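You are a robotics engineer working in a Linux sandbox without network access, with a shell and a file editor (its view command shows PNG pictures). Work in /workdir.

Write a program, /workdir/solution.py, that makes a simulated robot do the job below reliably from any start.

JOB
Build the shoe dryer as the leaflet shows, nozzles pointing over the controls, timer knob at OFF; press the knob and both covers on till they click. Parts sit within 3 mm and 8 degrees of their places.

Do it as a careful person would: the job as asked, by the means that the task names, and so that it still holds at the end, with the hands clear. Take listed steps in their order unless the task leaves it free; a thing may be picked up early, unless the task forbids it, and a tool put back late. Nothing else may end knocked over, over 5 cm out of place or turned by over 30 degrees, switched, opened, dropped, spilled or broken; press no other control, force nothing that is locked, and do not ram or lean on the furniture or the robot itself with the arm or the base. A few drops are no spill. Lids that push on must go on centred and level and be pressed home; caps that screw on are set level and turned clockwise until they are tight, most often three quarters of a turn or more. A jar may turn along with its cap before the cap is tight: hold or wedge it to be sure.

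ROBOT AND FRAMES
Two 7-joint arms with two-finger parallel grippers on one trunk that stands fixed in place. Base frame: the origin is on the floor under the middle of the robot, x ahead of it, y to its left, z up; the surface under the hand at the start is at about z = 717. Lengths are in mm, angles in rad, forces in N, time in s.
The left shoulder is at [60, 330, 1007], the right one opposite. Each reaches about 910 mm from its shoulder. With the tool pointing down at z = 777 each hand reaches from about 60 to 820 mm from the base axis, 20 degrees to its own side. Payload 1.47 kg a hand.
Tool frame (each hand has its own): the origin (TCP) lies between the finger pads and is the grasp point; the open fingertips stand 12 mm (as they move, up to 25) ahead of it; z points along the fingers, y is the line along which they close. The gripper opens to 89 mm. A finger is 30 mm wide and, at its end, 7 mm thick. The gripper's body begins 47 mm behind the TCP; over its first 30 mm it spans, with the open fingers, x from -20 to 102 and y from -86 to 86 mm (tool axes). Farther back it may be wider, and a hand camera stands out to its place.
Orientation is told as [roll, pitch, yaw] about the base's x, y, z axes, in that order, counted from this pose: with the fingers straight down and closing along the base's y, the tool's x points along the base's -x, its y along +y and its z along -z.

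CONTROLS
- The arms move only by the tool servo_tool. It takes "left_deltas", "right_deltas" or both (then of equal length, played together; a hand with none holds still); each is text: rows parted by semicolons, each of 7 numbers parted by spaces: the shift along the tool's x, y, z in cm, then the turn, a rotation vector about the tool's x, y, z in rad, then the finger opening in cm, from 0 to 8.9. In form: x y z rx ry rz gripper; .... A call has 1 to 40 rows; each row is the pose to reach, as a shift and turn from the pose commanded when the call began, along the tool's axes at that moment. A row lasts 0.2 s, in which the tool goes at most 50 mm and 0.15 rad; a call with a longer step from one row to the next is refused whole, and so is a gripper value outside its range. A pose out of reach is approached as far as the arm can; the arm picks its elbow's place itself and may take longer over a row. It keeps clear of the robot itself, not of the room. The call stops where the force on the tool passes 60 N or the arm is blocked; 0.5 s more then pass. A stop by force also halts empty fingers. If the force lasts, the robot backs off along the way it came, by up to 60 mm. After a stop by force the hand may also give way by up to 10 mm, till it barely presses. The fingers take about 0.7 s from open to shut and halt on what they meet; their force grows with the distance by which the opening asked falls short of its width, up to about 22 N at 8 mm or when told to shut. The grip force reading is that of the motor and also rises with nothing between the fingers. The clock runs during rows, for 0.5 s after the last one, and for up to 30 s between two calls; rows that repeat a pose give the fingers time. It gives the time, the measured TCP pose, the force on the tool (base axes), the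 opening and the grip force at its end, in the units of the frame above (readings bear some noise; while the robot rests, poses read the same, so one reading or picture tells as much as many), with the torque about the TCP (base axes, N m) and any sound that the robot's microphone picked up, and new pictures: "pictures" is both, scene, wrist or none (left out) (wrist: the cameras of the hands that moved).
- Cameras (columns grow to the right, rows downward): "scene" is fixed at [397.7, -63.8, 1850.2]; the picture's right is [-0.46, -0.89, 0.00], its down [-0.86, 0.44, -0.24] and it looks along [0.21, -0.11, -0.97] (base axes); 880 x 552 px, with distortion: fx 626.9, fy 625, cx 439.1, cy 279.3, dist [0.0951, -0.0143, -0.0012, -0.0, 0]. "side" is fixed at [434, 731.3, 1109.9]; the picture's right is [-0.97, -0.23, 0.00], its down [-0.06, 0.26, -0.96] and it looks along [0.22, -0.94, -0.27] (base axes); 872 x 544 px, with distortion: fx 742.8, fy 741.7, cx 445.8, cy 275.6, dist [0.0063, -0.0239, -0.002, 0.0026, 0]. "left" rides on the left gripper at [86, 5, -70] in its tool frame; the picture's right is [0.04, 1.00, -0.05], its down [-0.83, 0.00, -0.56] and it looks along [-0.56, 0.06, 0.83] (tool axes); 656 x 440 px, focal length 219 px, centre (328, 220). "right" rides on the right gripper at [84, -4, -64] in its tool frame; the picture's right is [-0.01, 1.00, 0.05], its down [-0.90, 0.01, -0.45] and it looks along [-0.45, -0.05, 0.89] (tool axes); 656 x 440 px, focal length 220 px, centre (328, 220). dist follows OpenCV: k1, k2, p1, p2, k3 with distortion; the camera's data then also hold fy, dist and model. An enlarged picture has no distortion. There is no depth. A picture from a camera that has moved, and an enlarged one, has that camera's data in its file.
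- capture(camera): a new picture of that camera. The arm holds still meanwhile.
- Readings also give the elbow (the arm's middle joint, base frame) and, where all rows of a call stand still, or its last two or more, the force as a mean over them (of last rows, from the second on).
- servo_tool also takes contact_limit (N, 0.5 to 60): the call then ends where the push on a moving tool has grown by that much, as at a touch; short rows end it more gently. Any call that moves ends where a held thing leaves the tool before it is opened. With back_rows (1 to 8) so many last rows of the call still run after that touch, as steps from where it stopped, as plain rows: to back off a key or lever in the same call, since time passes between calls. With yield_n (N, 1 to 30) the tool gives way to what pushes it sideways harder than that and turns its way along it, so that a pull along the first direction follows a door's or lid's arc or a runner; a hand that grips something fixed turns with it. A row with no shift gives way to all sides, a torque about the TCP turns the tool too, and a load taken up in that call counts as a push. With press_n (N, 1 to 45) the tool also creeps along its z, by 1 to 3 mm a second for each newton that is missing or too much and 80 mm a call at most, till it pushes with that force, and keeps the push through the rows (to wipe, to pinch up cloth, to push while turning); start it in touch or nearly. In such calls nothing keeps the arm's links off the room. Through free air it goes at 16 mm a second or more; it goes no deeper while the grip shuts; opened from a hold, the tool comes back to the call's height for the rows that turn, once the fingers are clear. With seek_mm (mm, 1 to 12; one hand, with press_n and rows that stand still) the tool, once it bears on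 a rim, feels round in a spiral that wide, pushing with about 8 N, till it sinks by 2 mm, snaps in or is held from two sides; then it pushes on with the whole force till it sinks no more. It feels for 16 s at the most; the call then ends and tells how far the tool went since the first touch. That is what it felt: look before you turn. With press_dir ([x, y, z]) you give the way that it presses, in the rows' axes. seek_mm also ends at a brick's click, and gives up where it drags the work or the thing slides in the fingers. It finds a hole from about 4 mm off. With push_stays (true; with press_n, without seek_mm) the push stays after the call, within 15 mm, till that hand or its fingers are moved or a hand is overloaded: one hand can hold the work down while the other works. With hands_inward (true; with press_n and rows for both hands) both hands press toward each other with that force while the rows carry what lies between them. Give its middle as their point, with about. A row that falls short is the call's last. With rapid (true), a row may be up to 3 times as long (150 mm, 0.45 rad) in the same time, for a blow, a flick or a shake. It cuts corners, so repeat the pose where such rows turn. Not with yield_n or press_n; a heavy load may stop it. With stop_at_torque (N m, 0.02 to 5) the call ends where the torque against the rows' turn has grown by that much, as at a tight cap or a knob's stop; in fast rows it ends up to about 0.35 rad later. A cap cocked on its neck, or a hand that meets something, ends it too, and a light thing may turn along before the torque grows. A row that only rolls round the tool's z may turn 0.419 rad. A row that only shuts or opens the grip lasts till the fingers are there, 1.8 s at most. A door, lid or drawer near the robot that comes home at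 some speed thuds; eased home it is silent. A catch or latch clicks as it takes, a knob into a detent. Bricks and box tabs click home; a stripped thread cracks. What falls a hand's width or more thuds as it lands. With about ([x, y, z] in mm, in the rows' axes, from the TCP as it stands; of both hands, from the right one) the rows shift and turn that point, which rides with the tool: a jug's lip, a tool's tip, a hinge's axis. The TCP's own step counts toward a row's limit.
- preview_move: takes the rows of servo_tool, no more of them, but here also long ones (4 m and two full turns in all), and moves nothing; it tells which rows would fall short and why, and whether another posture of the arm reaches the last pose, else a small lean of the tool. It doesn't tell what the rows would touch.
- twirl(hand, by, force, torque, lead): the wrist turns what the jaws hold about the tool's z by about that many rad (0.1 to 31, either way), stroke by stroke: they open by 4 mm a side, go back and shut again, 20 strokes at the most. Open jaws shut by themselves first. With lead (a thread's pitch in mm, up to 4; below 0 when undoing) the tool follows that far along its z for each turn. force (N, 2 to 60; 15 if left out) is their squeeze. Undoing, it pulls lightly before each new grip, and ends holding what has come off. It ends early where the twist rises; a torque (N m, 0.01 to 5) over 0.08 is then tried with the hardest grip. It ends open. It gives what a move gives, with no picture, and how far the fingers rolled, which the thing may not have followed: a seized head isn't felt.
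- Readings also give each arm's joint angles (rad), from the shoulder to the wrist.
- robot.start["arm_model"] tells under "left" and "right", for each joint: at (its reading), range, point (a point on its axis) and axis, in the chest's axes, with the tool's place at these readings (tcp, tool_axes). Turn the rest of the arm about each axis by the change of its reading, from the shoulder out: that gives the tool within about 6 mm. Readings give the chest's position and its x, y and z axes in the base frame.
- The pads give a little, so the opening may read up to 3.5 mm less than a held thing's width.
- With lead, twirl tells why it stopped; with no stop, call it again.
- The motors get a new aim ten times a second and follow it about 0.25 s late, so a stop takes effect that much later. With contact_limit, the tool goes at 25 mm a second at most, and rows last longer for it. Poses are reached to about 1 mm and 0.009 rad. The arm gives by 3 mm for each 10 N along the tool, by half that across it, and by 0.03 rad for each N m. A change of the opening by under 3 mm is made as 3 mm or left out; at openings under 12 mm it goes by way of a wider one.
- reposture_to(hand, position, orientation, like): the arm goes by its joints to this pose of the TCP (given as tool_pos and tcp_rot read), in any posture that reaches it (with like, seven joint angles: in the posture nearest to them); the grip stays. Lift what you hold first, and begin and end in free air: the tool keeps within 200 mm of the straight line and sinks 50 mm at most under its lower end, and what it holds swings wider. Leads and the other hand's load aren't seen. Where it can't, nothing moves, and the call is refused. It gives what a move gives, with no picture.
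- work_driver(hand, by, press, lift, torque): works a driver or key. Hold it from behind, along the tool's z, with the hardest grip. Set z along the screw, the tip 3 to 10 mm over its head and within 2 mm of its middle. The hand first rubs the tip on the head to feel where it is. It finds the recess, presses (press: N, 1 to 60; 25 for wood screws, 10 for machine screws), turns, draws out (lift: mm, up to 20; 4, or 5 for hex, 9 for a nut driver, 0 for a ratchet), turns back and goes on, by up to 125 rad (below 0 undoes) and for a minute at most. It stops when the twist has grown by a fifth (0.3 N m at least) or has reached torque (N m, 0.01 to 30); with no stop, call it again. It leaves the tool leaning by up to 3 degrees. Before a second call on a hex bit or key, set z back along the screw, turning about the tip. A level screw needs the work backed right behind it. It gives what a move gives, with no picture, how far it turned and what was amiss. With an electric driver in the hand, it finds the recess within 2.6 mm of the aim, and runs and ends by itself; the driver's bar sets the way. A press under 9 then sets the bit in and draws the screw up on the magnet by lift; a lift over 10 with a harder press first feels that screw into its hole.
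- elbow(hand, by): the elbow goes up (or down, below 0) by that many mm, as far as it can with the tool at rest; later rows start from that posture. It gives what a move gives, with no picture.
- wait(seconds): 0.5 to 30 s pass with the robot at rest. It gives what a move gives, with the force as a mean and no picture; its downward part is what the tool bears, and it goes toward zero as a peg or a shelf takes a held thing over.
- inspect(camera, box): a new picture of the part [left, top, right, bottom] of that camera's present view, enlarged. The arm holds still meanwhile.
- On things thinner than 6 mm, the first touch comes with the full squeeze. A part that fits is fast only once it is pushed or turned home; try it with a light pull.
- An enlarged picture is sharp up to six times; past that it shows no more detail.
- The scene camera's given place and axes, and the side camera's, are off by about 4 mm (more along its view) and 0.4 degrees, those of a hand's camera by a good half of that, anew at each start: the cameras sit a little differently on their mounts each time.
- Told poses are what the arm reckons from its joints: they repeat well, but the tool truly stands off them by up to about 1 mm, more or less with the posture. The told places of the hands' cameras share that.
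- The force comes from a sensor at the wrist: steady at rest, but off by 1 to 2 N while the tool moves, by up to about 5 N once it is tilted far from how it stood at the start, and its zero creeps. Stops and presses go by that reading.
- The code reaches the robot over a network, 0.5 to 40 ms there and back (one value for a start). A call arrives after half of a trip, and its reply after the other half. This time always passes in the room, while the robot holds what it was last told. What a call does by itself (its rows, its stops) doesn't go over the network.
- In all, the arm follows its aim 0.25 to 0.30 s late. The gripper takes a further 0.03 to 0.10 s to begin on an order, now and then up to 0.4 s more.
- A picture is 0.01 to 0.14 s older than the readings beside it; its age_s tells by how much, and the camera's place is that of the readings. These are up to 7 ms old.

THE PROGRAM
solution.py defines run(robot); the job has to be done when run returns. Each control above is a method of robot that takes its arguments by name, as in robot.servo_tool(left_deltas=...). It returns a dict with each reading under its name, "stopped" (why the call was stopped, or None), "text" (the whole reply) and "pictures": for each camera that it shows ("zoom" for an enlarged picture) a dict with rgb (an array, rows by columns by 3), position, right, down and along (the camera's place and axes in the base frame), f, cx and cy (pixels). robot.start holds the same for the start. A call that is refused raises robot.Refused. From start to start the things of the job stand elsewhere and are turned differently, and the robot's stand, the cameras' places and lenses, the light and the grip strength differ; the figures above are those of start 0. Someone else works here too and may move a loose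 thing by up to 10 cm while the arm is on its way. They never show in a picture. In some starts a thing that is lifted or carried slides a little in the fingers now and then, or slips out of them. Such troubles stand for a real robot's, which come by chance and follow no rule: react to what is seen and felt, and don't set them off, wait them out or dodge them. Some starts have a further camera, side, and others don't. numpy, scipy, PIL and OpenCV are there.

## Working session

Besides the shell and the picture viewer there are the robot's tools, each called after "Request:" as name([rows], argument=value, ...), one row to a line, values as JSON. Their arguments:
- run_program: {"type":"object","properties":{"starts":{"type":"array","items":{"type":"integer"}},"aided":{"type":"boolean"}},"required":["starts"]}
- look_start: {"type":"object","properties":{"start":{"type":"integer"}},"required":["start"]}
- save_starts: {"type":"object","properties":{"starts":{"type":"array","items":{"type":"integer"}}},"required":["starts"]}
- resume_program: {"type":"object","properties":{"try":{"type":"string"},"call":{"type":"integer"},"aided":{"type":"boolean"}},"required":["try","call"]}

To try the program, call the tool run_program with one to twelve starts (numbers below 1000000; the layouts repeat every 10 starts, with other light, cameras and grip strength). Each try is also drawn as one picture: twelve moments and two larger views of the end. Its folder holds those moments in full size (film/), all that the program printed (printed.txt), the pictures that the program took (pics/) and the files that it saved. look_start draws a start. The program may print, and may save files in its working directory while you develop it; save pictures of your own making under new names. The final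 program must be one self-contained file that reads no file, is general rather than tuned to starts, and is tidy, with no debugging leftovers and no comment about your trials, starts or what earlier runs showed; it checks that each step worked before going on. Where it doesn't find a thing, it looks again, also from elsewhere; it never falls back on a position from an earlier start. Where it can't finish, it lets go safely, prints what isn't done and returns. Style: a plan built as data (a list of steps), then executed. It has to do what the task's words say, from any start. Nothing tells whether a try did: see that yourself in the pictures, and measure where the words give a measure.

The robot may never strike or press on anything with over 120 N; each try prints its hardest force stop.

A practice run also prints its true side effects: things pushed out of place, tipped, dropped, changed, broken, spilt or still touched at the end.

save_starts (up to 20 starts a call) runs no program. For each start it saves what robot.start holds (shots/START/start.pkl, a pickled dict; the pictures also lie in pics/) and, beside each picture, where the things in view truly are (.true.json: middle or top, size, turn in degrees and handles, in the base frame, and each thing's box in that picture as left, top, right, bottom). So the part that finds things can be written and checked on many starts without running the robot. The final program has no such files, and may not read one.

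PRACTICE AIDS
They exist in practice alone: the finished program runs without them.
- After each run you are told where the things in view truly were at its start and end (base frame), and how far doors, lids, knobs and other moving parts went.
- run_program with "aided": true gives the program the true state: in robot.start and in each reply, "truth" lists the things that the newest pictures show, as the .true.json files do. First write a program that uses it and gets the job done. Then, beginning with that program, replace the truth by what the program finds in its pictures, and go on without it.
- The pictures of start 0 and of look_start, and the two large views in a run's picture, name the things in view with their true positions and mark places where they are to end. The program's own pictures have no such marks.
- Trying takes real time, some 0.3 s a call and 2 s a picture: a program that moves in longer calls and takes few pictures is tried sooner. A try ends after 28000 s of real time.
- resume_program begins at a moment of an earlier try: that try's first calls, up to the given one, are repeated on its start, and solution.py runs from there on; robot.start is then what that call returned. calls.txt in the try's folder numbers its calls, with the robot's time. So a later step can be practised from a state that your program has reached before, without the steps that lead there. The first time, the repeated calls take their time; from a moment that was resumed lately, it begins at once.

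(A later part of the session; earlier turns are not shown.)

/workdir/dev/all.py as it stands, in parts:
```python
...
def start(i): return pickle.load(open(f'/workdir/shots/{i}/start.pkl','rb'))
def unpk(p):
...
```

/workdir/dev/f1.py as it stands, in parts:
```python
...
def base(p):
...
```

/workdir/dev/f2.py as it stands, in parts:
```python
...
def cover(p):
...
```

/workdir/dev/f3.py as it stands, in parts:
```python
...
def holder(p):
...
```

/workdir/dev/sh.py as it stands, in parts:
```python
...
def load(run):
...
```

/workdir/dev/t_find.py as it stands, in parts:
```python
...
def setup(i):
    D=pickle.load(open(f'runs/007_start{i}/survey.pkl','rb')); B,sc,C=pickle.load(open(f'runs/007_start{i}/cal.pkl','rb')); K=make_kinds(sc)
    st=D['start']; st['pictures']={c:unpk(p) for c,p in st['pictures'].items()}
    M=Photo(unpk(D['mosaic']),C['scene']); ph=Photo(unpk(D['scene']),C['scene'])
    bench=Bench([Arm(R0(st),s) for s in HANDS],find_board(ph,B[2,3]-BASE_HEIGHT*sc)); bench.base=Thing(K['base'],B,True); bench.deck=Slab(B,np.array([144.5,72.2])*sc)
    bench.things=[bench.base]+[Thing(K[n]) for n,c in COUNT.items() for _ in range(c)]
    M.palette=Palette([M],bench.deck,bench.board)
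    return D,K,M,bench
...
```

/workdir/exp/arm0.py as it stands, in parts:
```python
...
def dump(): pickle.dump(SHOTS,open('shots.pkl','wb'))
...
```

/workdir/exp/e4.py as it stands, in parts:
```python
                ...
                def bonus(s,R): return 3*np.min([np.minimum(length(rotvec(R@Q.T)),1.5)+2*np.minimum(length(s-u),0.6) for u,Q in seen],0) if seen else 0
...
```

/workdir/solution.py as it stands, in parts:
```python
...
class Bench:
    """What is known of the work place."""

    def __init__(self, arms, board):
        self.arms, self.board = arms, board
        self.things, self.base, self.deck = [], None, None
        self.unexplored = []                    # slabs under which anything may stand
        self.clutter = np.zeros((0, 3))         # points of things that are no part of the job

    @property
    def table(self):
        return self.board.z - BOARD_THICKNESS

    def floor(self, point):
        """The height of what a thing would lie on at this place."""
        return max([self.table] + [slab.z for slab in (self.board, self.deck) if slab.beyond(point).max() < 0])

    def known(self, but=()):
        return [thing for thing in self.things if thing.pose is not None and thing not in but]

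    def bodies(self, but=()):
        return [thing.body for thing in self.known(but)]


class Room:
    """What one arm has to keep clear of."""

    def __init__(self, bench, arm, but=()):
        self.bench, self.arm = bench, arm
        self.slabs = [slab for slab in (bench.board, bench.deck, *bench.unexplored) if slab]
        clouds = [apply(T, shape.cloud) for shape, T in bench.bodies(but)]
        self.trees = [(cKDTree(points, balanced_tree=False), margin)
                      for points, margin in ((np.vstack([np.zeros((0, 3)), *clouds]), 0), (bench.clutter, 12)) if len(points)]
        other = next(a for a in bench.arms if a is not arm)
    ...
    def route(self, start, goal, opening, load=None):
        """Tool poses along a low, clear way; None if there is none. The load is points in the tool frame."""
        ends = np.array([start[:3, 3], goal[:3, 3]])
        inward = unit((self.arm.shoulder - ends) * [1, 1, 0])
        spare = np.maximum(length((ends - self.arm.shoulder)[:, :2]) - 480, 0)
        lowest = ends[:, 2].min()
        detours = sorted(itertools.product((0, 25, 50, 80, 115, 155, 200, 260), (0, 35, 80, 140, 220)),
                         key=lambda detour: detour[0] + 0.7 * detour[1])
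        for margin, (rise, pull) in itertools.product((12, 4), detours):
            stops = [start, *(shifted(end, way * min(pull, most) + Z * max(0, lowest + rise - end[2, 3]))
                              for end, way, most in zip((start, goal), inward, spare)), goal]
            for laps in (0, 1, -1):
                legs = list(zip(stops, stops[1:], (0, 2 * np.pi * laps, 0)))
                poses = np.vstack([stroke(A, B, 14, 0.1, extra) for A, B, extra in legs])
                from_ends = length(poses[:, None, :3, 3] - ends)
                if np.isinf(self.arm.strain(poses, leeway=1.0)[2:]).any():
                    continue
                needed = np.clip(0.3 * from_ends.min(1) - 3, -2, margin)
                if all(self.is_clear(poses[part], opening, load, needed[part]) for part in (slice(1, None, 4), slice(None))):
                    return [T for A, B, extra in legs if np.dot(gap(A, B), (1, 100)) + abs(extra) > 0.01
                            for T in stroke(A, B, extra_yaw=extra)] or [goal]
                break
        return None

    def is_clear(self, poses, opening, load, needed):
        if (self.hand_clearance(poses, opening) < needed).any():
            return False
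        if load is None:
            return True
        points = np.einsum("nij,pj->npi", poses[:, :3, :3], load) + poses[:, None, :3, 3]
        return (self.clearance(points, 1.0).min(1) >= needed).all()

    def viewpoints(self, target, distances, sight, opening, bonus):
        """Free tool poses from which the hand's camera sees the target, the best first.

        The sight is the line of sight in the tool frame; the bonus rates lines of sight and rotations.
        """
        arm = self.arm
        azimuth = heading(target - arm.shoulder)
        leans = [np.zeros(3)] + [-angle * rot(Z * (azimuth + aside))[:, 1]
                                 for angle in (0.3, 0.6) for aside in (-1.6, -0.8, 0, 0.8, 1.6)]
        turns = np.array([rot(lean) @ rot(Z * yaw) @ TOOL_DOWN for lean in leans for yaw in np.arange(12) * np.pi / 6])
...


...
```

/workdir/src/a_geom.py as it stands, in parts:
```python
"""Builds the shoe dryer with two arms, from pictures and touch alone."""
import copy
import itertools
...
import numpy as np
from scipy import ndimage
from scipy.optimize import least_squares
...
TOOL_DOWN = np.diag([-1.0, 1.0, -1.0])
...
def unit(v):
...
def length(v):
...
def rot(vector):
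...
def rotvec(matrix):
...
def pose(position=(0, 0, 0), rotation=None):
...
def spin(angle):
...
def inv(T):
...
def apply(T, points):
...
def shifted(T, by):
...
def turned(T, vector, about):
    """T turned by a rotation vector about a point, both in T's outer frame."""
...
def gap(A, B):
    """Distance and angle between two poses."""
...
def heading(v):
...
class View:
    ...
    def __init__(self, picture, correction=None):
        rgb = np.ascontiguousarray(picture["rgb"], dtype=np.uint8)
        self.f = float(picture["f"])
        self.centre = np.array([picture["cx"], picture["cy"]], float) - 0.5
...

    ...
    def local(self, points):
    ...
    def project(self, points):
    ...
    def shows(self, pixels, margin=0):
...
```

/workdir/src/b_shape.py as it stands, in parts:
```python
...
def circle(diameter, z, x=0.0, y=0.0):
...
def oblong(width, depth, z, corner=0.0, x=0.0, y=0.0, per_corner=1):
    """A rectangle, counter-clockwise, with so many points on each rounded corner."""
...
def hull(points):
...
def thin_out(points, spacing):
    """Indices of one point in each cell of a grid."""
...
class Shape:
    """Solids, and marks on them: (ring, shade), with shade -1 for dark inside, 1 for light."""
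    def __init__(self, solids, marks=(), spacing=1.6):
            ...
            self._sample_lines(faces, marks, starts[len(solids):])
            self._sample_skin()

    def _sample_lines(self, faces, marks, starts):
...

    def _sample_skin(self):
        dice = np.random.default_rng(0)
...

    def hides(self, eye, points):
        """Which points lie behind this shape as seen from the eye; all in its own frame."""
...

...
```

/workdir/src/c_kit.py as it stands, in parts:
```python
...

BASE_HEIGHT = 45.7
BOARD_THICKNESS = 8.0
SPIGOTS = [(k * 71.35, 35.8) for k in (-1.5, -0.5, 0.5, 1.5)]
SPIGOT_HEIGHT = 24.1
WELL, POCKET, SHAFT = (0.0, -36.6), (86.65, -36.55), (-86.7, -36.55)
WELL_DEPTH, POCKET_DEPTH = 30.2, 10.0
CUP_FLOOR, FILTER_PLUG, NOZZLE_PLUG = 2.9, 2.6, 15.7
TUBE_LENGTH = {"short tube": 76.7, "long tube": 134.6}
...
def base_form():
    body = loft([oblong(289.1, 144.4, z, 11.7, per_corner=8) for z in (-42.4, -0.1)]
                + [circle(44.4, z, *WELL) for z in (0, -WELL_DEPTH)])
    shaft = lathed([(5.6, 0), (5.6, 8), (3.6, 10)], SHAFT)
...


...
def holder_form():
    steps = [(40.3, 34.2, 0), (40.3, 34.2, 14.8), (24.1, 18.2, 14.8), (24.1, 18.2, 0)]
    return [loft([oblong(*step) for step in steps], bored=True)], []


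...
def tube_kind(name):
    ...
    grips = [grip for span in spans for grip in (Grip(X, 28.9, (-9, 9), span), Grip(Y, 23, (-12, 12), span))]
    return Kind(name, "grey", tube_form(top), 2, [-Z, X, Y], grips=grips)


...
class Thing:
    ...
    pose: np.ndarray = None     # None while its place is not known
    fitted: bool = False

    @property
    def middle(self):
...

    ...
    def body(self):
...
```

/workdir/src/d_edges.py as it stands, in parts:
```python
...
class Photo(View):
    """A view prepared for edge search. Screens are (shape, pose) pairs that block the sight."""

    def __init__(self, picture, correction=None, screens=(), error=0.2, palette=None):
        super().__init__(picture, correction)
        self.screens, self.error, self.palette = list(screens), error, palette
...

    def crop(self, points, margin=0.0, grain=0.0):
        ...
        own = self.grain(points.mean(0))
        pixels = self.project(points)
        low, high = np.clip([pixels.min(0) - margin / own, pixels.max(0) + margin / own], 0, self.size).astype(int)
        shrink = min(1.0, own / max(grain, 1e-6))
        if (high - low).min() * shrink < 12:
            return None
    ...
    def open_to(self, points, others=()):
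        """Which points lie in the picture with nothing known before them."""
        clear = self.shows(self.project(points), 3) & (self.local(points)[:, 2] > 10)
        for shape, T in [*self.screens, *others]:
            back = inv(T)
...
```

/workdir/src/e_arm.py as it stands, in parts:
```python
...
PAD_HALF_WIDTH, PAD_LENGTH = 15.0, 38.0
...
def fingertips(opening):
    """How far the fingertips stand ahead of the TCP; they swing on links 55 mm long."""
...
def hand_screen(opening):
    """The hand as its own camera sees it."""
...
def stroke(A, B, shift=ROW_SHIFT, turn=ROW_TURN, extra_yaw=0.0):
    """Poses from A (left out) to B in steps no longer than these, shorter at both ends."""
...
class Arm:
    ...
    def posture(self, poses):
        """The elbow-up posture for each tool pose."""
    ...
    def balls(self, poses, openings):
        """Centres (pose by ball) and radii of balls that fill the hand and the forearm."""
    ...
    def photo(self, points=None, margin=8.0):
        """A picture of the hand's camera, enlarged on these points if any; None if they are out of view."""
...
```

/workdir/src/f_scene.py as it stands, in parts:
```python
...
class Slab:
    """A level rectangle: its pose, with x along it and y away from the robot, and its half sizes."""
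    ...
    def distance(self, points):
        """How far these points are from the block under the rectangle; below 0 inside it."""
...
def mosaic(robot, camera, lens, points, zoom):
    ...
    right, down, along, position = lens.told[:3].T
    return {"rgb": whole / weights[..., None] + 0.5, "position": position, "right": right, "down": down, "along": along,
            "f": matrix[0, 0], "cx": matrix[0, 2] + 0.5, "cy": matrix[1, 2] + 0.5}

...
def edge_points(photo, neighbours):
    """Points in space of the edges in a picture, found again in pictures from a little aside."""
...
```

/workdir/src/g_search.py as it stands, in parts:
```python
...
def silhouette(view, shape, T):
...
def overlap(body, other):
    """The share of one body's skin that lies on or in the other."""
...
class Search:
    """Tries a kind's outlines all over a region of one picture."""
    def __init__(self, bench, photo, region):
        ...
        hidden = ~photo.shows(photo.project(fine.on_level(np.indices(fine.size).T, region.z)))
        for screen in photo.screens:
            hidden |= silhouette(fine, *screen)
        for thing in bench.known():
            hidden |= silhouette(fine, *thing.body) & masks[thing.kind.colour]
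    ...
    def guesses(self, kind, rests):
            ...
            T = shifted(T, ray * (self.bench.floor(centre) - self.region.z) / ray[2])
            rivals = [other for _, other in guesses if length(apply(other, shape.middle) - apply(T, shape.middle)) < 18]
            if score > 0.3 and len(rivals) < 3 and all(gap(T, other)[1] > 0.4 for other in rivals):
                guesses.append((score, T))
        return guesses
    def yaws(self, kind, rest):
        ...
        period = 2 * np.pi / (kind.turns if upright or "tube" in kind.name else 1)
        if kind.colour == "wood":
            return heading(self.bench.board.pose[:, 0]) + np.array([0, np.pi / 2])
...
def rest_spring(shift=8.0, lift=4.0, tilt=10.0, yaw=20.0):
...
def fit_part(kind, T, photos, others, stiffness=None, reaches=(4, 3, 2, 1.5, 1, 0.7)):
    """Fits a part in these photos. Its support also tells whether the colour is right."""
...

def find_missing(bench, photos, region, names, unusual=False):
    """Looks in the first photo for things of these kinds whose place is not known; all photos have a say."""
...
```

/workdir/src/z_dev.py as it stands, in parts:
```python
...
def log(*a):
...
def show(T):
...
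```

View /workdir/v/a.png

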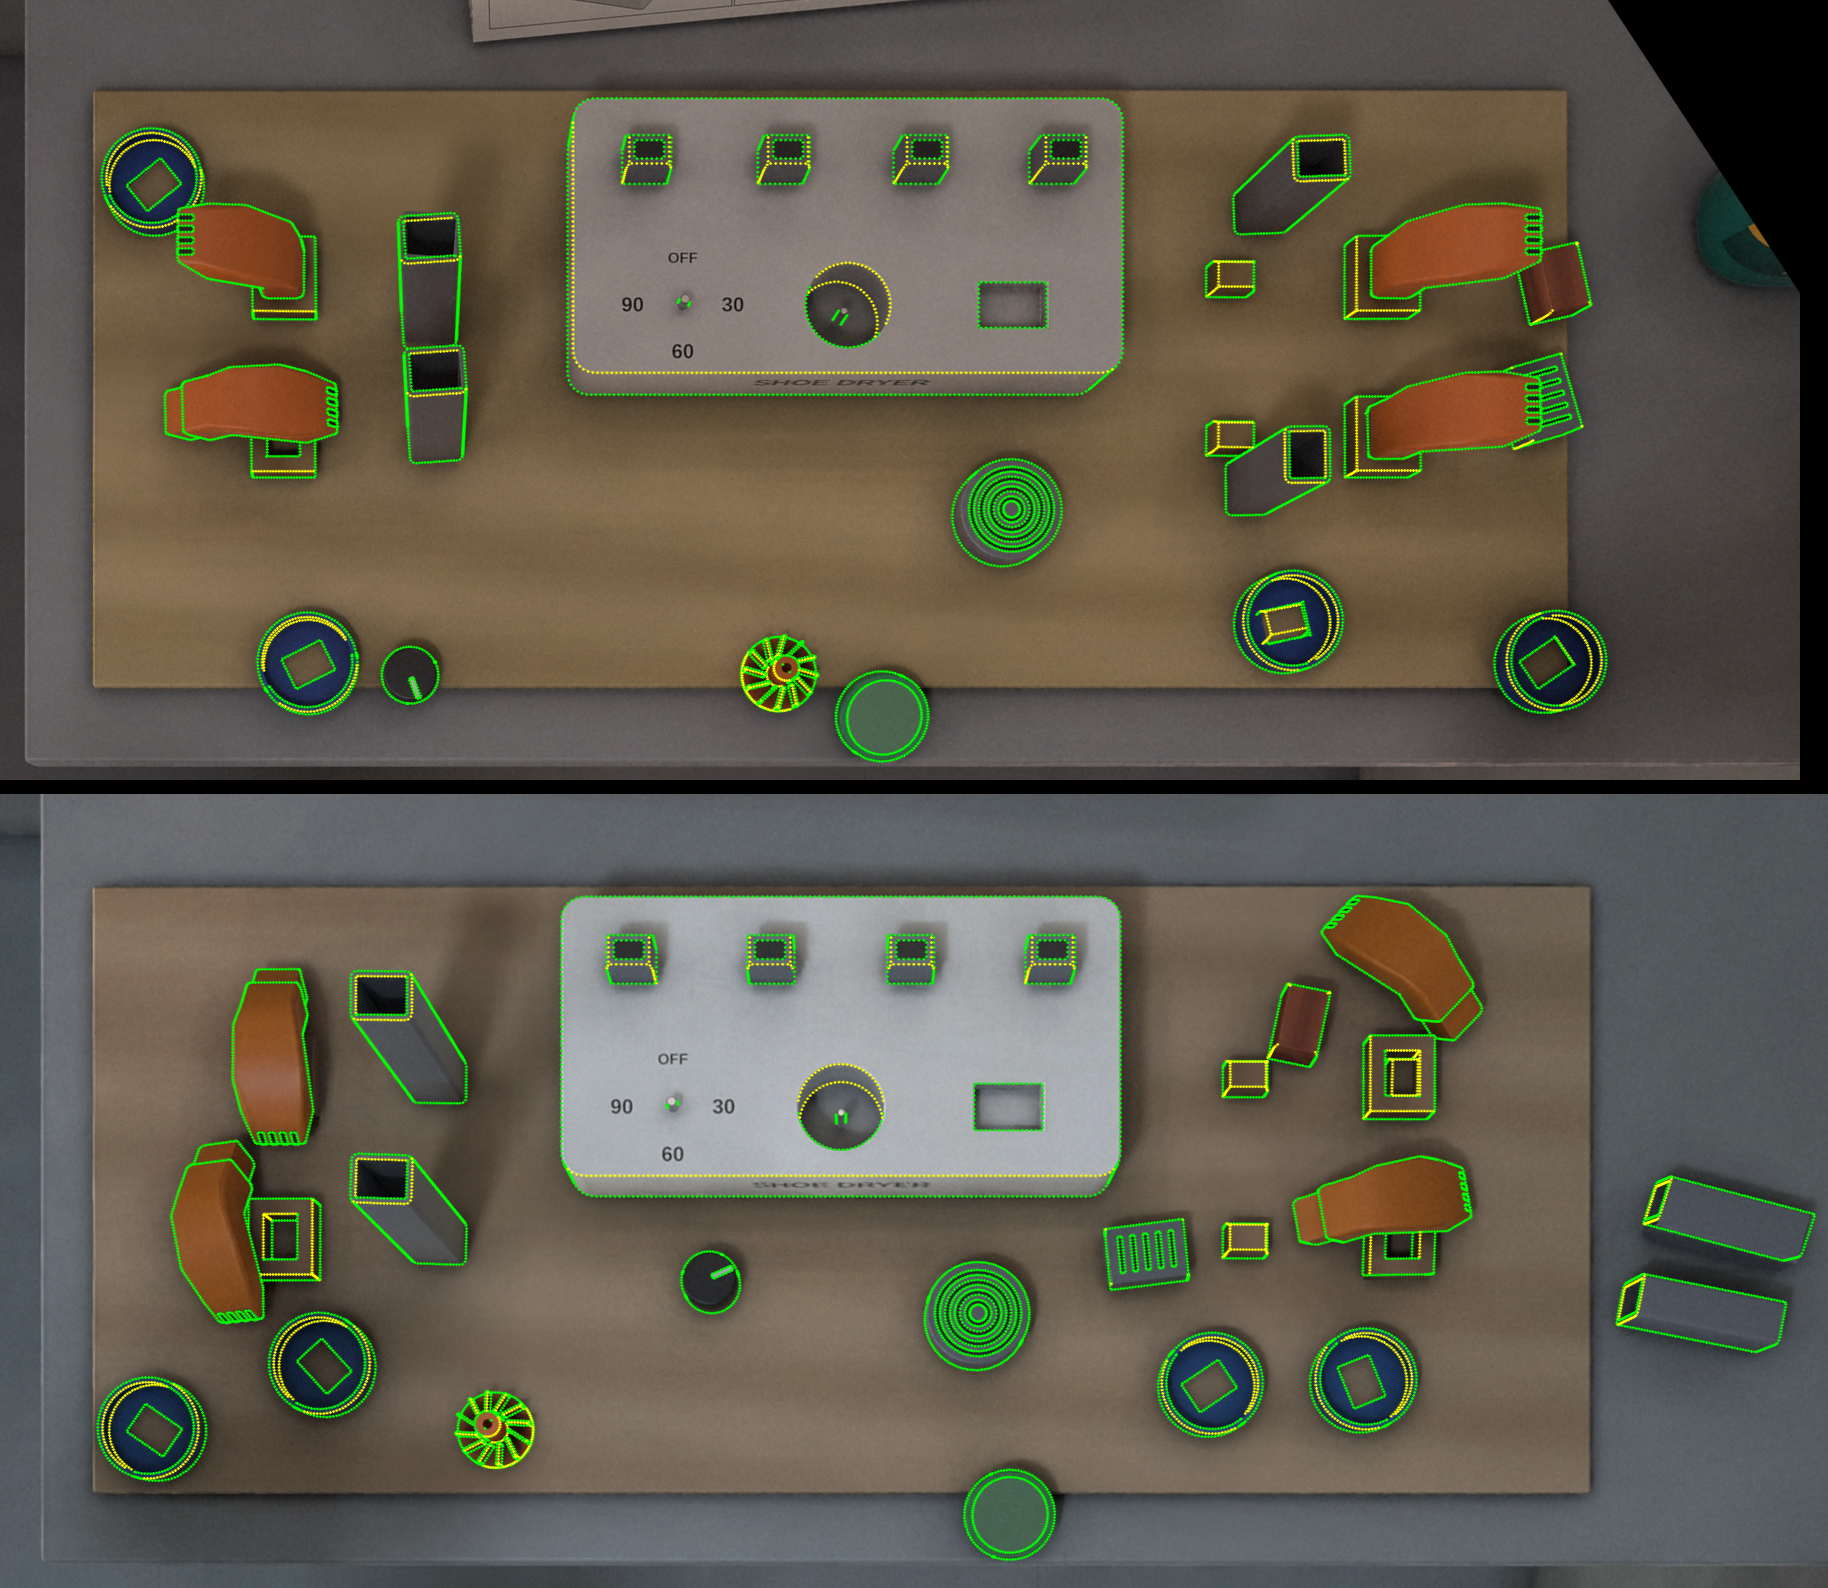

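```bash
cd /workdir && python3 - <<'EOF'
p='src/g_search.py'; s=open(p).read()
s=s.replace("""        for screen in photo.screens:
            hidden |= silhouette(fine, *screen)
""","""        hidden |= ~fine.rgb.any(2)
        for screen in photo.screens + bench.screens:
            hidden |= silhouette(fine, *screen)
""")
a=s.index("def find_missing")
s=s[:a]+'''def find_missing(bench, photos, region, things):
    """Looks in the first photo for those of the things whose place is not known; all photos have a say."""
    search = None
    kinds = list(dict.fromkeys(thing.kind for thing in things))
    for (least, unusual), kind in itertools.product([(0.7, False), (0.58, True)], kinds):
        missing = [thing for thing in things if thing.kind is kind and thing.pose is None]
        if not missing or (unusual and not kind.grips):
            continue
        search = search or Search(bench, photos[0], region)
        guesses = (T for T in search.guesses(kind, kind.rests[:None if unusual else len(kind.usual)])
                   if bench.has_room_for(kind, T))
        stiffness = rest_spring() if kind.grips else rest_spring(lift=0.3, tilt=0.2, yaw=1)
        fits = [fit_part(kind, T, photos, bench.bodies(), stiffness) for T in itertools.islice(guesses, 4 * len(missing) + 4)]
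        for fit in sorted(fits, key=lambda f: -f.support):
            if fit.support > 0.5 and bench.has_room_for(kind, fit.pose) and (unusual or not missing or fit.support < 0.75): log('     found', kind.name, unusual, len(missing), fit.support, fit.seen, show(fit.pose))  #DEV
            if missing and fit.support > least and fit.seen > 4 * kind.shape.radius and bench.has_room_for(kind, fit.pose):
                thing = missing.pop()
                thing.pose, thing.support, search = fit.pose, fit.support, None
'''
s=s.replace("""            rivals = [other for _, other in guesses if""","""            rivals = [other for other in guesses if""").replace("guesses.append((score, T))","guesses.append(T)")
s=s.replace('''        if kind.colour == "wood":''','''        if not kind.grips:''')
open(p,'w').write(s)

p='src/d_edges.py'; s=open(p).read()
s=s.replace("""        clear = self.shows(self.project(points), 3) & (self.local(points)[:, 2] > 10)
""","""        pixels = self.project(points)
        clear = self.shows(pixels, 3) & (self.local(points)[:, 2] > 10)
        clear[clear] = self.rgb[tuple(pixels[clear, ::-1].astype(int).T)].any(1)
""")
s=s.replace('''    """A view prepared for edge search. Screens are (shape, pose) pairs that block the sight."""''','''    """A view prepared for edge search. Screens are (shape, pose) pairs that block the sight.

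    Pure black stands for places that the picture does not cover.
    """''')
open(p,'w').write(s)
p='src/a_geom.py'; s=open(p).read()
s=s.replace('''        rgb = np.ascontiguousarray(picture["rgb"], dtype=np.uint8)
''','''        rgb = np.ascontiguousarray(np.maximum(picture["rgb"], 1) * picture.get("covered", 1), dtype=np.uint8)
''')
open(p,'w').write(s)
p='src/f_scene.py'; s=open(p).read()
s=s.replace('''    return {"rgb": whole / weights[..., None] + 0.5, "position": position, "right": right, "down": down, "along": along,
''','''    return {"rgb": whole / weights[..., None] + 0.5, "covered": weights[..., None] > 1,
            "position": position, "right": right, "down": down, "along": along,
''')
s+='''

def clusters_of(points, reach=14.0, least=25):
    """The larger groups of points that lie close together."""
    pairs = cKDTree(points).query_pairs(reach, output_type="ndarray")
    links = sparse.coo_matrix((np.ones(len(pairs)), pairs.T), shape=(len(points),) * 2)
    labels = sparse.csgraph.connected_components(links, directed=False)[1]
    return [points[labels == label] for label in np.flatnonzero(np.bincount(labels) >= least)]


def sheet_among(points):
    """Those of the points that lie on the best plane through them."""
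    a, b, c = np.random.default_rng(0).choice(points, (3, 200))
    normals = unit(np.cross(b - a, c - a))
    on_plane = (np.abs(points @ normals.T - np.sum(a * normals, 1)) < 7) & (length(normals) > 0.5)
    return points[on_plane[:, on_plane.sum(0).argmax()]]
'''
open(p,'w').write(s)
p='src/a_geom.py'; s=open(p).read()
s=s.replace("from scipy import ndimage","from scipy import ndimage, sparse")
open(p,'w').write(s)

p='src/c_kit.py'; s=open(p).read()
s=s.replace("2, [-Z, X, Y], grips=grips)","2, [-Z], [X, Y], grips)")
s=s.replace("    fitted: bool = False\n","    fitted: bool = False\n    support: float = 1.0        # how well the pictures bear the pose out\n")
s=s.replace("BASE_HEIGHT = 45.7\n","BASE_SIZE, BASE_HEIGHT = np.array([289.1, 144.4]), 45.7\n").replace("oblong(289.1, 144.4, z,","oblong(*BASE_SIZE, z,")
s=s.replace("WELL_DEPTH, POCKET_DEPTH = 30.2, 10.0","WELL_WIDTH, WELL_DEPTH, POCKET_DEPTH = 44.4, 30.2, 10.0").replace("circle(44.4, z, *WELL)","circle(WELL_WIDTH, z, *WELL)")
open(p,'w').write(s)
EOF
cat > src/h_room.py <<'EOF'


# ======================================================================================
# What stands where, and the ways between
# ======================================================================================

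class Bench:
    """What is known of the work place."""

    def __init__(self, arms, board):
        self.arms, self.board = arms, board
        self.things, self.base = [], None
        self.screens = []                       # (shape, pose) of what hides parts but is none
        self.clutter = np.zeros((0, 3))         # points on things that are no part of the job
        self.open_ends = np.zeros(2, bool)      # whether the room was seen to go on beyond each end of the board
        self.phantoms = []                      # (kind, place) where a closer look showed nothing
        (long, wide), ahead = board.half, board.pose
        self.unexplored = [Slab(ahead @ pose(place), np.array(half)) for *place, half in [
            (0, 0, 170, (long + 300, wide + 60)), (0, wide + 230, 300, (long + 300, 200)),
            (long + 170, 0, 320, (150, wide + 20)), (-long - 170, 0, 320, (150, wide + 20))]]

    @property
    def table(self):
        return self.board.z - BOARD_THICKNESS

    @property
    def deck(self):
        return Slab(self.base.pose, BASE_SIZE * self.base.kind.scale / 2)

    def floor(self, point):
        """The height of what a thing would lie on at this place."""
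        return max([self.table] + [slab.z for slab in (self.board, self.deck) if slab.beyond(point).max() < 0])

    def above_floor(self, points):
        """How far points are from the table, the board and the base's body."""
        free = np.minimum(points[..., 2] - self.table, self.board.distance(points))
        if self.base:
            scale = self.base.kind.scale
            in_well = scale * WELL_WIDTH / 2 - length(apply(inv(self.base.pose), points)[..., :2] - np.multiply(WELL, scale))
            free = np.minimum(free, np.maximum(self.deck.distance(points), in_well))
        return free

    def known(self, but=()):
        return [thing for thing in self.things if thing.pose is not None and thing not in but]

    def bodies(self, but=()):
        return [thing.body for thing in self.known(but)]

    def loose(self):
        return [thing for thing in self.things if thing.kind.grips and not thing.fitted]

    def has_room_for(self, kind, T):
        middle = apply(T, kind.shape.middle)
        if any(kind is other and length(middle - place) < 12 for other, place in self.phantoms):
            return False
        if not kind.grips and (self.board.beyond(middle).max() > -10 or any(
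                length((thing.middle - middle)[:2]) < 18 for thing in self.known() if thing.kind.name != "nozzle")):
            return False
        return all(overlap((kind.shape, T), body) < 0.25 for body in self.bodies())

    def note_leaflet(self, points):
        """The largest upright sheet among these points hides what its pictures would be taken for."""
        along = apply(inv(self.board.pose), points)[:, 0]
        self.open_ends = np.array([np.sum(sign * along > self.board.half[0] + 600) > 300 for sign in (-1, 1)])
        clusters = clusters_of(self.raised(points))
        if clusters and np.ptp((sheet := sheet_among(max(clusters, key=len)))[:, 2]) > 150:
            self.screens = [(Shape([hull(sheet)], spacing=0), np.eye(4))]

    def raised(self, points):
        height, beyond = points[:, 2] - self.table, self.board.beyond(points).max(1)
        points = points[(height > np.where(beyond > 15, 16, 40)) & (height < 500) & (beyond < 400)]
        return points[thin_out(points, 4.0)]

    def note_clutter(self, points):
        """What stands up from the table and is no known thing has to be kept clear of, down to the table."""
        points = self.raised(points)
        known = cKDTree(np.vstack([apply(T, shape.cloud) for shape, T in self.bodies()]))
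        skins = []
        for cluster in clusters_of(points[known.query(points)[0] > 16], reach=20, least=40):
            solid = Shape([hull(np.vstack([cluster, cluster * [1, 1, 0] + Z * self.table]))], spacing=0)
            skins.append(solid.scatter(10.0)[0])
            log('clutter', len(cluster), apply(inv(self.board.pose), cluster).min(0).round(), apply(inv(self.board.pose), cluster).max(0).round())  #DEV
        self.clutter, self.unexplored = np.vstack([np.zeros((0, 3)), *skins]), []


class Room:
    """What one arm has to keep clear of."""

    def __init__(self, bench, arm, but=()):
        self.bench, self.arm = bench, arm
        points = np.vstack([np.zeros((0, 3))] + [apply(T, shape.cloud) for shape, T in bench.bodies(but)])
        other = next(a for a in bench.arms if a is not arm)
        centres, radii = other.balls(other.home[None], 30)
        clouds = [(points[bench.above_floor(points) > 1], 0), (bench.clutter, 12), (centres[0, radii > 10], 55)]
        self.trees = [(cKDTree(cloud, balanced_tree=False), margin) for cloud, margin in clouds if len(cloud)]
        self.along = bench.board.pose[:3, 0]
        centres, radii = arm.balls(arm.home[None], 30)
        free = [(centres[0] @ self.along, radii + 30), (bench.board.corners() @ self.along, 150)]
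        free += [(thing.middle @ self.along, 85) for thing in bench.known()]
        self.walls = np.array([min(np.min(at - room) for at, room in free), max(np.max(at + room) for at, room in free)])
        self.walls += bench.open_ends * [-200, 200]

    def clearance(self, centres, radii, enough=14.0):
        """The free space round each ball, up to enough; the floor is left out."""
        radii = np.broadcast_to(radii, centres.shape[:-1])
        along = centres @ self.along
        free = np.min([along - self.walls[0], self.walls[1] - along,
                       *(slab.distance(centres) for slab in self.bench.unexplored)], 0)
        for tree, margin in self.trees:
            near = length(np.clip(centres, tree.mins, tree.maxes) - centres) < radii + margin + enough
            for group in (near & (radii <= 15), near & (radii > 15)):
                if group.any():
                    found = tree.query(centres[group], distance_upper_bound=radii[group].max() + margin + enough)[0]
                    free[group] = np.minimum(free[group], found - margin)
        return np.minimum(free - radii, enough)

    def freedom(self, poses, opening, load=None):
        """The least free space round the hand at each pose. The load is points in the tool frame."""
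        centres, radii = self.arm.balls(poses, opening)
        if load is not None:
            carried = np.einsum("nij,pj->npi", poses[:, :3, :3], load) + poses[:, None, :3, 3]
            centres, radii = np.hstack([centres, carried]), np.r_[radii, np.ones(len(load))]
        return np.minimum(self.clearance(centres, radii), self.bench.above_floor(centres) - radii).min(1)

    def route(self, start, goal, opening, load=None):
        """Tool poses along a low, clear way; None if there is none."""
        ends = np.array([start[:3, 3], goal[:3, 3]])
        inward = unit((self.arm.shoulder - ends) * [1, 1, 0])
        spare = np.maximum(length((ends - self.arm.shoulder)[:, :2]) - 560, 0)
        at_ends = np.minimum(self.freedom(np.array([start, goal]), opening, load), 3) - 4
        detours = sorted(itertools.product((0, 25, 50, 80, 115, 155, 200, 260), (0, 35, 80, 140, 220)),
                         key=lambda detour: detour[0] + 0.7 * detour[1])
        tight = None
        for rise, pull in detours:
            stops = [start, *(shifted(end, way * min(pull, most) + Z * max(0, ends[:, 2].min() + rise - end[2, 3]))
                              for end, way, most in zip((start, goal), inward, spare)), goal]
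            for laps in (0, 1, -1):
                legs = [leg for leg in zip(stops, stops[1:], (0, 2 * np.pi * laps, 0))
                        if leg[0] is stops[1] or gap(*leg[:2])[0] > 0.01]
                poses = np.vstack([stroke(A, B, 14, 0.1, extra) for A, B, extra in legs])
                if np.isinf(self.arm.strain(poses, leeway=1.0)[2:]).any():
                    continue
                needed = np.min(at_ends + 0.25 * length(poses[:, None, :3, 3] - ends), 1)
                for part in (slice(1, None, 4), slice(None)):
                    free = self.freedom(poses[part], opening, load)
                    margin = free[free < needed[part]].min(initial=np.inf)
                    if margin < (12 if tight else 4):
                        break
                else:
                    tight = [T for A, B, extra in legs for T in stroke(A, B, extra_yaw=extra)]
                    if margin >= 12:
                        return tight
                break
        return tight

    def viewpoints(self, target, distances, sight, opening, bonus):
        """Free tool poses from which the hand's camera sees the target, the best first.

        The sight is the line of sight in the tool frame; the bonus rates lines of sight and rotations.
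        """
        arm = self.arm
        azimuth = heading(target - arm.shoulder)
        leans = [np.zeros(3)] + [-angle * rot(Z * (azimuth + aside))[:, 1]
                                 for angle in (0.3, 0.6, 0.85) for aside in (-1.6, -0.8, 0, 0.8, 1.6)]
        turns = np.array([rot(lean) @ rot(Z * yaw) @ TOOL_DOWN for lean in leans for yaw in np.arange(12) * np.pi / 6])
        away = np.repeat(distances, len(turns))
        poses = np.tile(np.eye(4), (len(away), 1, 1))
        poses[:, :3, :3] = turns = np.tile(turns, (len(distances), 1, 1))
        sights = turns @ sight
        poses[:, :3, 3] = target - away[:, None] * sights - turns @ arm.mount[:3, 3]
        cost = arm.strain(poses) + away / 150 + 0.3 * np.abs(arm.posture(poses)["roll"]) - bonus(sights, turns)
        bodies = [(shape, inv(T)) for shape, T in self.bench.bodies() if length(apply(T, shape.middle) - target) > 20]
        for k in np.argsort(cost)[:np.isfinite(cost).sum()]:
            eye, near = target - away[k] * sights[k], target - 15 * sights[k]
            if self.freedom(poses[k:k + 1], opening)[0] >= 13 and not any(
                    shape.hides(apply(back, eye), apply(back, [near]))[0] for shape, back in bodies):
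                yield poses[k]
EOF
python3 - <<'EOF'
p='/workdir/src/b_shape.py'; s=open(p).read()
a=s.index("    def _sample_skin"); b=s.index("    def hides")
s=s[:a]+'''    def scatter(self, spacing):
        """Points all over the skin, in no order, and the normals there."""
        dice = np.random.default_rng(0)
        face = dice.choice(len(self.areas), int(8 * self.areas.sum() / spacing ** 2), p=self.areas / self.areas.sum())
        points = np.einsum("nk,nkd->nd", dice.dirichlet([1, 1, 1], len(face)), self.triangles[face])
        keep = thin_out(points, spacing)
        return points[keep], self.normals[face[keep]]

'''+s[b:]
s=s.replace("            self._sample_skin()\n","""            self.skin, self.skin_normals = self.scatter(4.0)
            rim = np.vstack([self.corners, self.points])
            self.cloud = np.vstack([rim[thin_out(rim, 2.5)], self.skin])
""")
open(p,'w').write(s)
EOF
cat > src/i_plan.py <<'EOF'


# ======================================================================================
# Choosing grasps, and places at which to take a part anew
# ======================================================================================

STAND_OFF = 45.0        # the straight way to a grasp
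MOST_LEAN = 1.1
MOVE_COST = 2.5


@dataclass(eq=False)
class Spot:
    """A pose of a part that is reached, and left, straight up and down."""
    pose: np.ndarray
    depth: float = 0.0      # how far the part is in or over something else there
    cost: float = 0.0
    short: float = 0.0      # how far above its seat the part is let go

    @property
    def rise(self):
        return max(self.depth + 12, 25)


@dataclass
class Move:
    thing: Thing
    arm: Arm
    grasp: np.ndarray       # the tool's pose in the part's frame
    width: float
    skewed: bool            # the pads meet the faces aslant, so the part will turn in the grip
    source: Spot
    target: Spot
    openings: tuple         # for taking and for letting go
    is_last: bool
    cost: float             # of all moves still to come


def grasps_on(kind, grip):
    """For every pitch, the few best places of the pads on these faces: (tool pose, cost)."""
    width, side = kind.scale * grip.width, X + Y - grip.axis
    face = kind.scale * np.array([u * side + v * Z for u in np.unique(np.linspace(*grip.across, 13))
                                  for v in np.unique(np.linspace(*grip.height, 13))])
    aside, bite = np.array(list(itertools.product((0, -4, 4, -8, 8), (6, 7, 8, 9, 10, 12, 14, 17, 21, 26)))).T
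    cloud, reach = kind.shape.cloud, fingertips(width)
    wider = np.abs(cloud @ grip.axis) > width / 2 + 0.5
    for pitch in np.radians(np.arange(0, 360, 10)):
        ahead = np.sin(pitch) * side - np.cos(pitch) * Z
        across = np.cross(grip.axis, ahead)
        tips = np.outer(face.mean(0) @ across + aside, across) + np.outer((face @ ahead).min() + bite, ahead)

        def under_pads(points, inset):
            beside, behind = (tips @ across)[:, None] - points @ across, (tips @ ahead)[:, None] - points @ ahead
            return (np.abs(beside) < PAD_HALF_WIDTH - 2 * inset) & (behind > inset) & (behind < PAD_LENGTH - 4 * inset)

        extent = np.array([length(np.ptp(face[held], axis=0)) if held.any() else 0 for held in under_pads(face, 1.5)])
        able = (extent > 4) & ~under_pads(cloud[wider], -1).any(1) & (tips @ ahead - (cloud @ ahead).min() < reach + 38)
        costs = 0.5 * (7 / np.maximum(extent, 1)) ** 2 + (3 / bite) ** 2 + (aside / 25) ** 2
        corners = tips[:, None] + np.outer([-PAD_HALF_WIDTH, PAD_HALF_WIDTH], across)
        choices = [able & (bite <= 10)] + [able & (apply(rest, corners)[..., 2].min(1) > least)
                                           for rest in kind.rests if -rest[2, :3] @ ahead > np.cos(MOST_LEAN)
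                                           for least in (1.9, 4.6, 18)]
        for k in {np.where(choice, costs, np.inf).argmin() for choice in choices if choice.any()}:
            yield pose(tips[k] - reach * ahead, np.column_stack([across, grip.axis, ahead])), costs[k]


@functools.cache
def grasps_of(kind, skewed):
    """All grasps of a kind: the tool's poses in its frame, the widths, the costs and the skews."""
    found = []
    for grip in kind.grips:
        width = kind.scale * grip.width
        for T, cost in grasps_on(kind, grip):
            if kind.is_round:
                found += [(spin(angle) @ T, width, cost, 0) for angle in np.arange(24) * np.pi / 12]
            else:
                pivot = apply(T, Z * (fingertips(width) - 8))
                found += [(turned(T, skew * T[:3, 0], pivot) @ spin(flip), width, cost + 8 * abs(skew), skew)
                          for flip in (0, np.pi) for skew in (0.2 * np.arange(-3, 4) if skewed else [0])]
    return [np.array(column) for column in zip(*found)]


class Planner:
    """Finds the cheapest chain of moves that takes a thing to one of the goals, by way of stations."""

    def __init__(self, bench, thing, goals, stations=(), skewed=False, without=(), failed=()):
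        self.bench, self.thing = bench, thing
        self.rooms = [Room(bench, arm, (thing, *without)) for arm in bench.arms]
        self.spots, self.goals = [Spot(thing.pose, 18), *stations, *goals], len(goals)
        self.grasps, self.widths, self.grasp_costs, self.skews = grasps_of(thing.kind, skewed)
        self.grasp_costs = self.grasp_costs + sum(
            2.0 * (length(rotvec(self.grasps[:, :3, :3] @ T[:3, :3].T)) < 0.5) for T in failed)
        self.costs = np.array([[self.rough_costs(arm, spot) for spot in self.spots] for arm in bench.arms])
        self.openings = np.zeros(self.costs.shape)

    def rough_costs(self, arm, spot):
        """What each grasp costs at this spot, as far as reach and the floor tell."""
        poses = spot.pose @ self.grasps
        lean = np.arccos(np.clip(-poses[:, 2, 2], -1, 1))
        as_it_lies = spot.depth == 0 and spot.pose[2, :3] @ self.thing.pose[2, :3] > 0.9
        able = (lean < MOST_LEAN) & ((self.skews == 0) | as_it_lies | (spot is self.spots[0]))
        tips = poses[:, :3, 3] + fingertips(self.widths)[:, None] * poses[:, :3, 2]
        for side in (PAD_HALF_WIDTH, -PAD_HALF_WIDTH):
            able &= self.bench.above_floor(tips + side * poses[:, :3, 0]) > 1.2
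        poses, costs = poses[able], np.full(len(able), np.inf)
        if len(poses):
            strain = np.max([arm.strain(poses), arm.strain(shifted(poses, Z * spot.rise), 0.5)], 0)
            costs[able] = strain + 0.8 * lean[able] ** 2 + 0.4
        return costs

    def check(self, hand, place, numbers):
        """Puts in the true costs of these grasps, by the room that the hand has, and the best openings."""
        room, spot = self.rooms[hand], self.spots[place]
        poses, widths = spot.pose @ self.grasps[numbers], self.widths[numbers]

        def risk(offsets, openings):
            way = np.vstack([shifted(poses, offset) for offset in offsets])
            centres, radii = room.arm.balls(way, np.tile(openings, len(offsets)))
            things, floor = (free.reshape(len(offsets), len(poses), -1).min(0)
                             for free in (room.clearance(centres, radii), self.bench.above_floor(centres) - radii))
            tip = radii < 6
            shares = np.array([1.0 / np.maximum(floor[:, tip].min(1), 0.01), 1.0 / np.maximum(things[:, tip].min(1), 0.01),
                               3.0 / np.maximum(np.minimum(things, floor)[:, ~tip].min(1), 0.01)])
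            return np.where(shares.max(0) > 1, np.inf, [0.6, 4, 3] @ shares ** 2)

        closed = risk([Z * spot.rise * share for share in (0, 0.5, 1)], widths)
        extras = [(16, 0), (10, 0.2), (6, 0.9)] if place < len(self.spots) - self.goals else [(9, 0), (5, 0.3)]
        sizes = np.array([widths + extra + 25 * np.abs(self.skews[numbers]) for extra, _ in extras])
        opened = np.array([cost + risk([-back * poses[:, :3, 2] for back in (0, 20, STAND_OFF)], size)
                           for size, (_, cost) in zip(sizes, extras)])
        self.costs[hand, place, numbers] += np.maximum(closed, opened.min(0)) - 0.4
        self.openings[hand, place, numbers] = sizes[opened.argmin(0), np.arange(len(poses))]

    def is_covered(self):
        """Whether something lies on the thing or hangs over it."""
        shape, T = self.thing.body
        upper = apply(T, shape.skin[shape.skin_normals @ T[2, :3] > 0.5])
        way = np.vstack([upper + Z * up for up in np.arange(4, self.spots[0].rise, 4)])
        return np.sum(self.rooms[0].trees[0][0].query(way, distance_upper_bound=2)[0] < 2) > 8

    def first_move(self, most=4):
        if self.is_covered():
            return None
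        spot_costs, first_goal = np.array([spot.cost for spot in self.spots]), len(self.spots) - self.goals
        for attempt in range(120):
            costs = self.costs + (self.openings == 0) * 0.01 * attempt
            reached, layers = np.r_[0, np.full(len(self.spots) - 1, np.inf)], []
            for _ in range(most if first_goal > 1 else 1):
                taken = costs[:, :first_goal] + reached[:first_goal, None] + self.grasp_costs + MOVE_COST
                put = costs + taken.min(1)[:, None] + spot_costs[:, None]
                reached = put.min((0, 2))
                layers.append((taken, put, reached))
            totals = np.array([layer[2][first_goal:] for layer in layers])
            if np.isinf(totals.min()):
                return None
            count, goal = np.unravel_index(totals.argmin(), totals.shape)
            source, unchecked = first_goal + goal, False
            for taken, put, _ in layers[count::-1]:
                target = source
                hand, number = np.unravel_index(put[:, target].argmin(), put[:, target].shape)
                source = taken[hand, :, number].argmin()
                for place in (source, target):
                    if self.openings[hand, place, number] == 0:
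                        worth = self.costs[hand, source] + self.costs[hand, target] + self.grasp_costs
                        open_ones = np.flatnonzero(np.isfinite(worth) & (self.openings[hand, place] == 0))
                        self.check(hand, place, np.union1d(open_ones[np.argsort(worth[open_ones])[:10 + attempt]], [number]))
                        unchecked = True
            if not unchecked:
                self.attempts = attempt  #DEV
                return Move(self.thing, self.bench.arms[hand], self.grasps[number], self.widths[number],
                            self.skews[number] != 0, self.spots[0], self.spots[target],
                            tuple(self.openings[hand, [0, target], number]), count == 0, totals.min())
        return None


def stations_for(bench, thing, away_from=None):
    """Spots at which to set the thing down: roomy places on the board, and for a nozzle the free holders."""
    kind, board = thing.kind, bench.board
    grid = apply(board.pose, list(itertools.product(*(np.arange(45 - half, half - 44, 15) for half in board.half), [0])))
    others = [apply(T, shape.cloud) for shape, T in bench.bodies(() if away_from else (thing,))]
    room = cKDTree(np.vstack(others + [bench.clutter])[:, :2]).query(grid[:, :2])[0]
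    reaches = np.array([length((grid - arm.shoulder)[:, :2]) for arm in bench.arms])
    worth = np.minimum(room, 75) + 0.3 * np.minimum(-board.beyond(grid).max(1), 80)
    places = {np.argmax(worth - 0.4 * np.maximum(reach - 600, 0) - 0.02 * length(grid - thing.middle))
              for reach in (*reaches, reaches.max(0))}
    upright = thing.pose[2, 2] > 0.8
    rests = kind.rests[1:len(kind.usual)] if kind.name == "nozzle" else kind.rests[:1] if upright else kind.rests
    stations = [Spot(pose(grid[k]) @ spin(yaw) @ rest, cost=(25 / (room[k] - span + 10)) ** 2)
                for k in places for rest in rests if room[k] > (span := length(apply(rest, kind.shape.corners)[:, :2]).max()) + 4
                for yaw in heading(board.pose[:, 0]) + np.arange(8) * np.pi / 4]
    if kind.name == "nozzle":
        parts = cKDTree(np.vstack([apply(other.pose, other.kind.shape.cloud)
                                   for other in bench.known((thing,)) if other.kind.name != "holder"]))
        poses = [holder.pose @ spin(yaw) for holder in bench.known() if holder.kind.name == "holder" for yaw in (0, np.pi)]
        stations += [Spot(T, HOLDER_HEIGHT, 0.3) for T in poses if parts.query(apply(T, kind.shape.cloud))[0].min() > 4
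                     and not (away_from and length(T[:3, 3] - away_from.middle) < 130)]
    return stations
EOF
cat > src/k_steps.py <<'EOF'


# ======================================================================================
# The leaflet's steps
# ======================================================================================

@dataclass(eq=False)
class Step:
    picture: int            # the leaflet's number; steps of one picture may be done in any order
    part: str
    place: tuple            # of the part's foot, in the base's frame
    depth: float            # how far it goes into or over what takes it
    clicks: bool = False
    thing: Thing = None     # the part that sits there

    @property
    def done(self):
        return self.thing is not None and self.thing.fitted

    def seat(self, base):
        return base.pose @ pose(np.multiply(self.place, base.kind.scale))


def leaflet_steps():
    tubes = list(zip(["long tube", "long tube", "short tube", "short tube"], SPIGOTS))
    lowest_first = [tubes[k] for k in (2, 3, 1, 0)]
    return [
        Step(2, "cedar block", (*POCKET, -POCKET_DEPTH), POCKET_DEPTH),
        Step(2, "fan wheel", (*WELL, -WELL_DEPTH), WELL_DEPTH),
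        Step(3, "air filter", (*WELL, -FILTER_PLUG), FILTER_PLUG),
        Step(4, "timer knob", (*SHAFT, 0), 10, clicks=True),
        Step(4, "cedar cover", (*POCKET, 0), 13, clicks=True),
        Step(4, "intake cover", (*WELL, 0), 12, clicks=True),
        *(Step(5, "drip cup", (*at, 0), SPIGOT_HEIGHT) for at in (SPIGOTS[k] for k in (2, 1, 3, 0))),
        *(Step(6, name, (*at, CUP_FLOOR), SPIGOT_HEIGHT - CUP_FLOOR) for name, at in lowest_first),
        *(Step(7, "nozzle", (*at, CUP_FLOOR + TUBE_LENGTH[name] - NOZZLE_PLUG), NOZZLE_PLUG) for name, at in lowest_first),
    ]


def goals_for(step, base, kind):
    """The spots at which a part is right for this step. A fan may be let go once it is on its spindle."""
    alike = [spin(angle) for angle in np.arange(kind.turns) * 2 * np.pi / kind.turns]
    if kind.name in TUBE_LENGTH:
        alike += [turned(T, X * np.pi, kind.shape.middle) for T in alike]
    shorts = (6, 9, 12, 15) if kind.name == "fan wheel" else (0,)
    return [Spot(shifted(step.seat(base) @ T, Z * short), step.depth - short, 0.15 * short, short)
            for T in alike for short in shorts]
EOF
sed -i 's/^import copy$/import copy\nimport functools/' src/a_geom.py
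sed -i 's/^SPIGOT_HEIGHT = 24.1/SPIGOT_HEIGHT, HOLDER_HEIGHT = 24.1, 14.8/; s/(40.3, 34.2, 14.8), (24.1, 18.2, 14.8)/(40.3, 34.2, HOLDER_HEIGHT), (24.1, 18.2, HOLDER_HEIGHT)/' src/c_kit.py
cat > dev/t_plan.py <<'EOF'
import sys; A=sys.argv[1:]; __name__='x'
exec(open('/workdir/dev/t_find.py').read())
def hp(x,C={}): return Photo(unpk(x['pic']),C.get(x['side']),[(hand_screen(x['opening']),x['tool'])])
for i in map(int,A):
    D,K,M,bench=setup(i); t=time.time(); C=pickle.load(open(f'runs/007_start{i}/cal.pkl','rb'))[2]
    f=f'runs/007_start{i}/state.pkl'
    if not os.path.exists(f):
        M.rgb[(M.rgb<=1).all(2)]=0
        pts=np.vstack([edge_points(V[2],V[:2]+V[3:]) for V in ([hp(x,C) for x in g] for g in D['near'])])
        bench.note_leaflet(pts)
        find_missing(bench,[M],Slab(bench.board.pose,bench.board.half+[170,110]),bench.things)
        pickle.dump((pts,[t_.pose for t_ in bench.things]),open(f,'wb'))
    pts,P=pickle.load(open(f,'rb')); bench.note_leaflet(pts)
    for t_,p in zip(bench.things,P): t_.pose=p
    bench.note_clutter(pts)
    print('==',i,'missing',[t_.kind.name for t_ in bench.things if t_.pose is None],bench.open_ends,'%.1f'%(time.time()-t))
    out=[]
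    for st in leaflet_steps():
        t=time.time(); s=st.part[:8]+':'
        for n in range(5):
            cands=[x for x in bench.loose() if x.kind.name==st.part and x.pose is not None]; goals=goals_for(st,bench.base,K[st.part])
            ms=[m for x in cands if (m:=Planner(bench,x,goals).first_move())]
            for sk in (False,True):
                if not ms or (not sk and min(m.cost for m in ms)>7): ms+=[m for x in cands if (m:=Planner(bench,x,goals,stations_for(bench,x),sk).first_move())]
            if not ms:
                s+=' NONE(%s)'%[(x.middle.round().tolist(),Planner(bench,x,goals).is_covered()) for x in cands]; cands[0].pose=goals[0].pose; cands[0].fitted=True; break
            m=min(ms,key=lambda m:m.cost); ln=lambda S:np.degrees(np.arccos(-(S.pose@m.grasp)[2,2].clip(-1,1)))
            s+=' %s%s%.1f(%d>%d%s)'%(m.arm.side[0],'S' if m.skewed else '',m.cost,ln(m.source),ln(m.target),'H' if m.target.depth==HOLDER_HEIGHT else 's%d'%m.target.short if m.target.short else ''); m.thing.pose=shifted(m.target.pose,-Z*m.target.short)
            if m.is_last: m.thing.fitted=True; break
        out.append(s+' %.0fs'%(time.time()-t))
    print(' | '.join(out))
EOF
(python3 dev/t_plan.py 10 14 > /tmp/o1 2>&1 &  python3 dev/t_plan.py 8 15 > /tmp/o2 2>&1; wait); cat /tmp/o1 /tmp/o2
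```

```text
Traceback (most recent call last):
  File "/workdir/dev/t_plan.py", line 5, in <module>
    D,K,M,bench=setup(i); t=time.time(); C=pickle.load(open(f'runs/007_start{i}/cal.pkl','rb'))[2]
                ~~~~~^^^
  File "<string>", line 9, in setup
AttributeError: property 'deck' of 'Bench' object has no setter
Traceback (most recent call last):
  File "/workdir/dev/t_plan.py", line 5, in <module>
    D,K,M,bench=setup(i); t=time.time(); C=pickle.load(open(f'runs/007_start{i}/cal.pkl','rb'))[2]
                ~~~~~^^^
  File "<string>", line 9, in setup
AttributeError: property 'deck' of 'Bench' object has no setter
```

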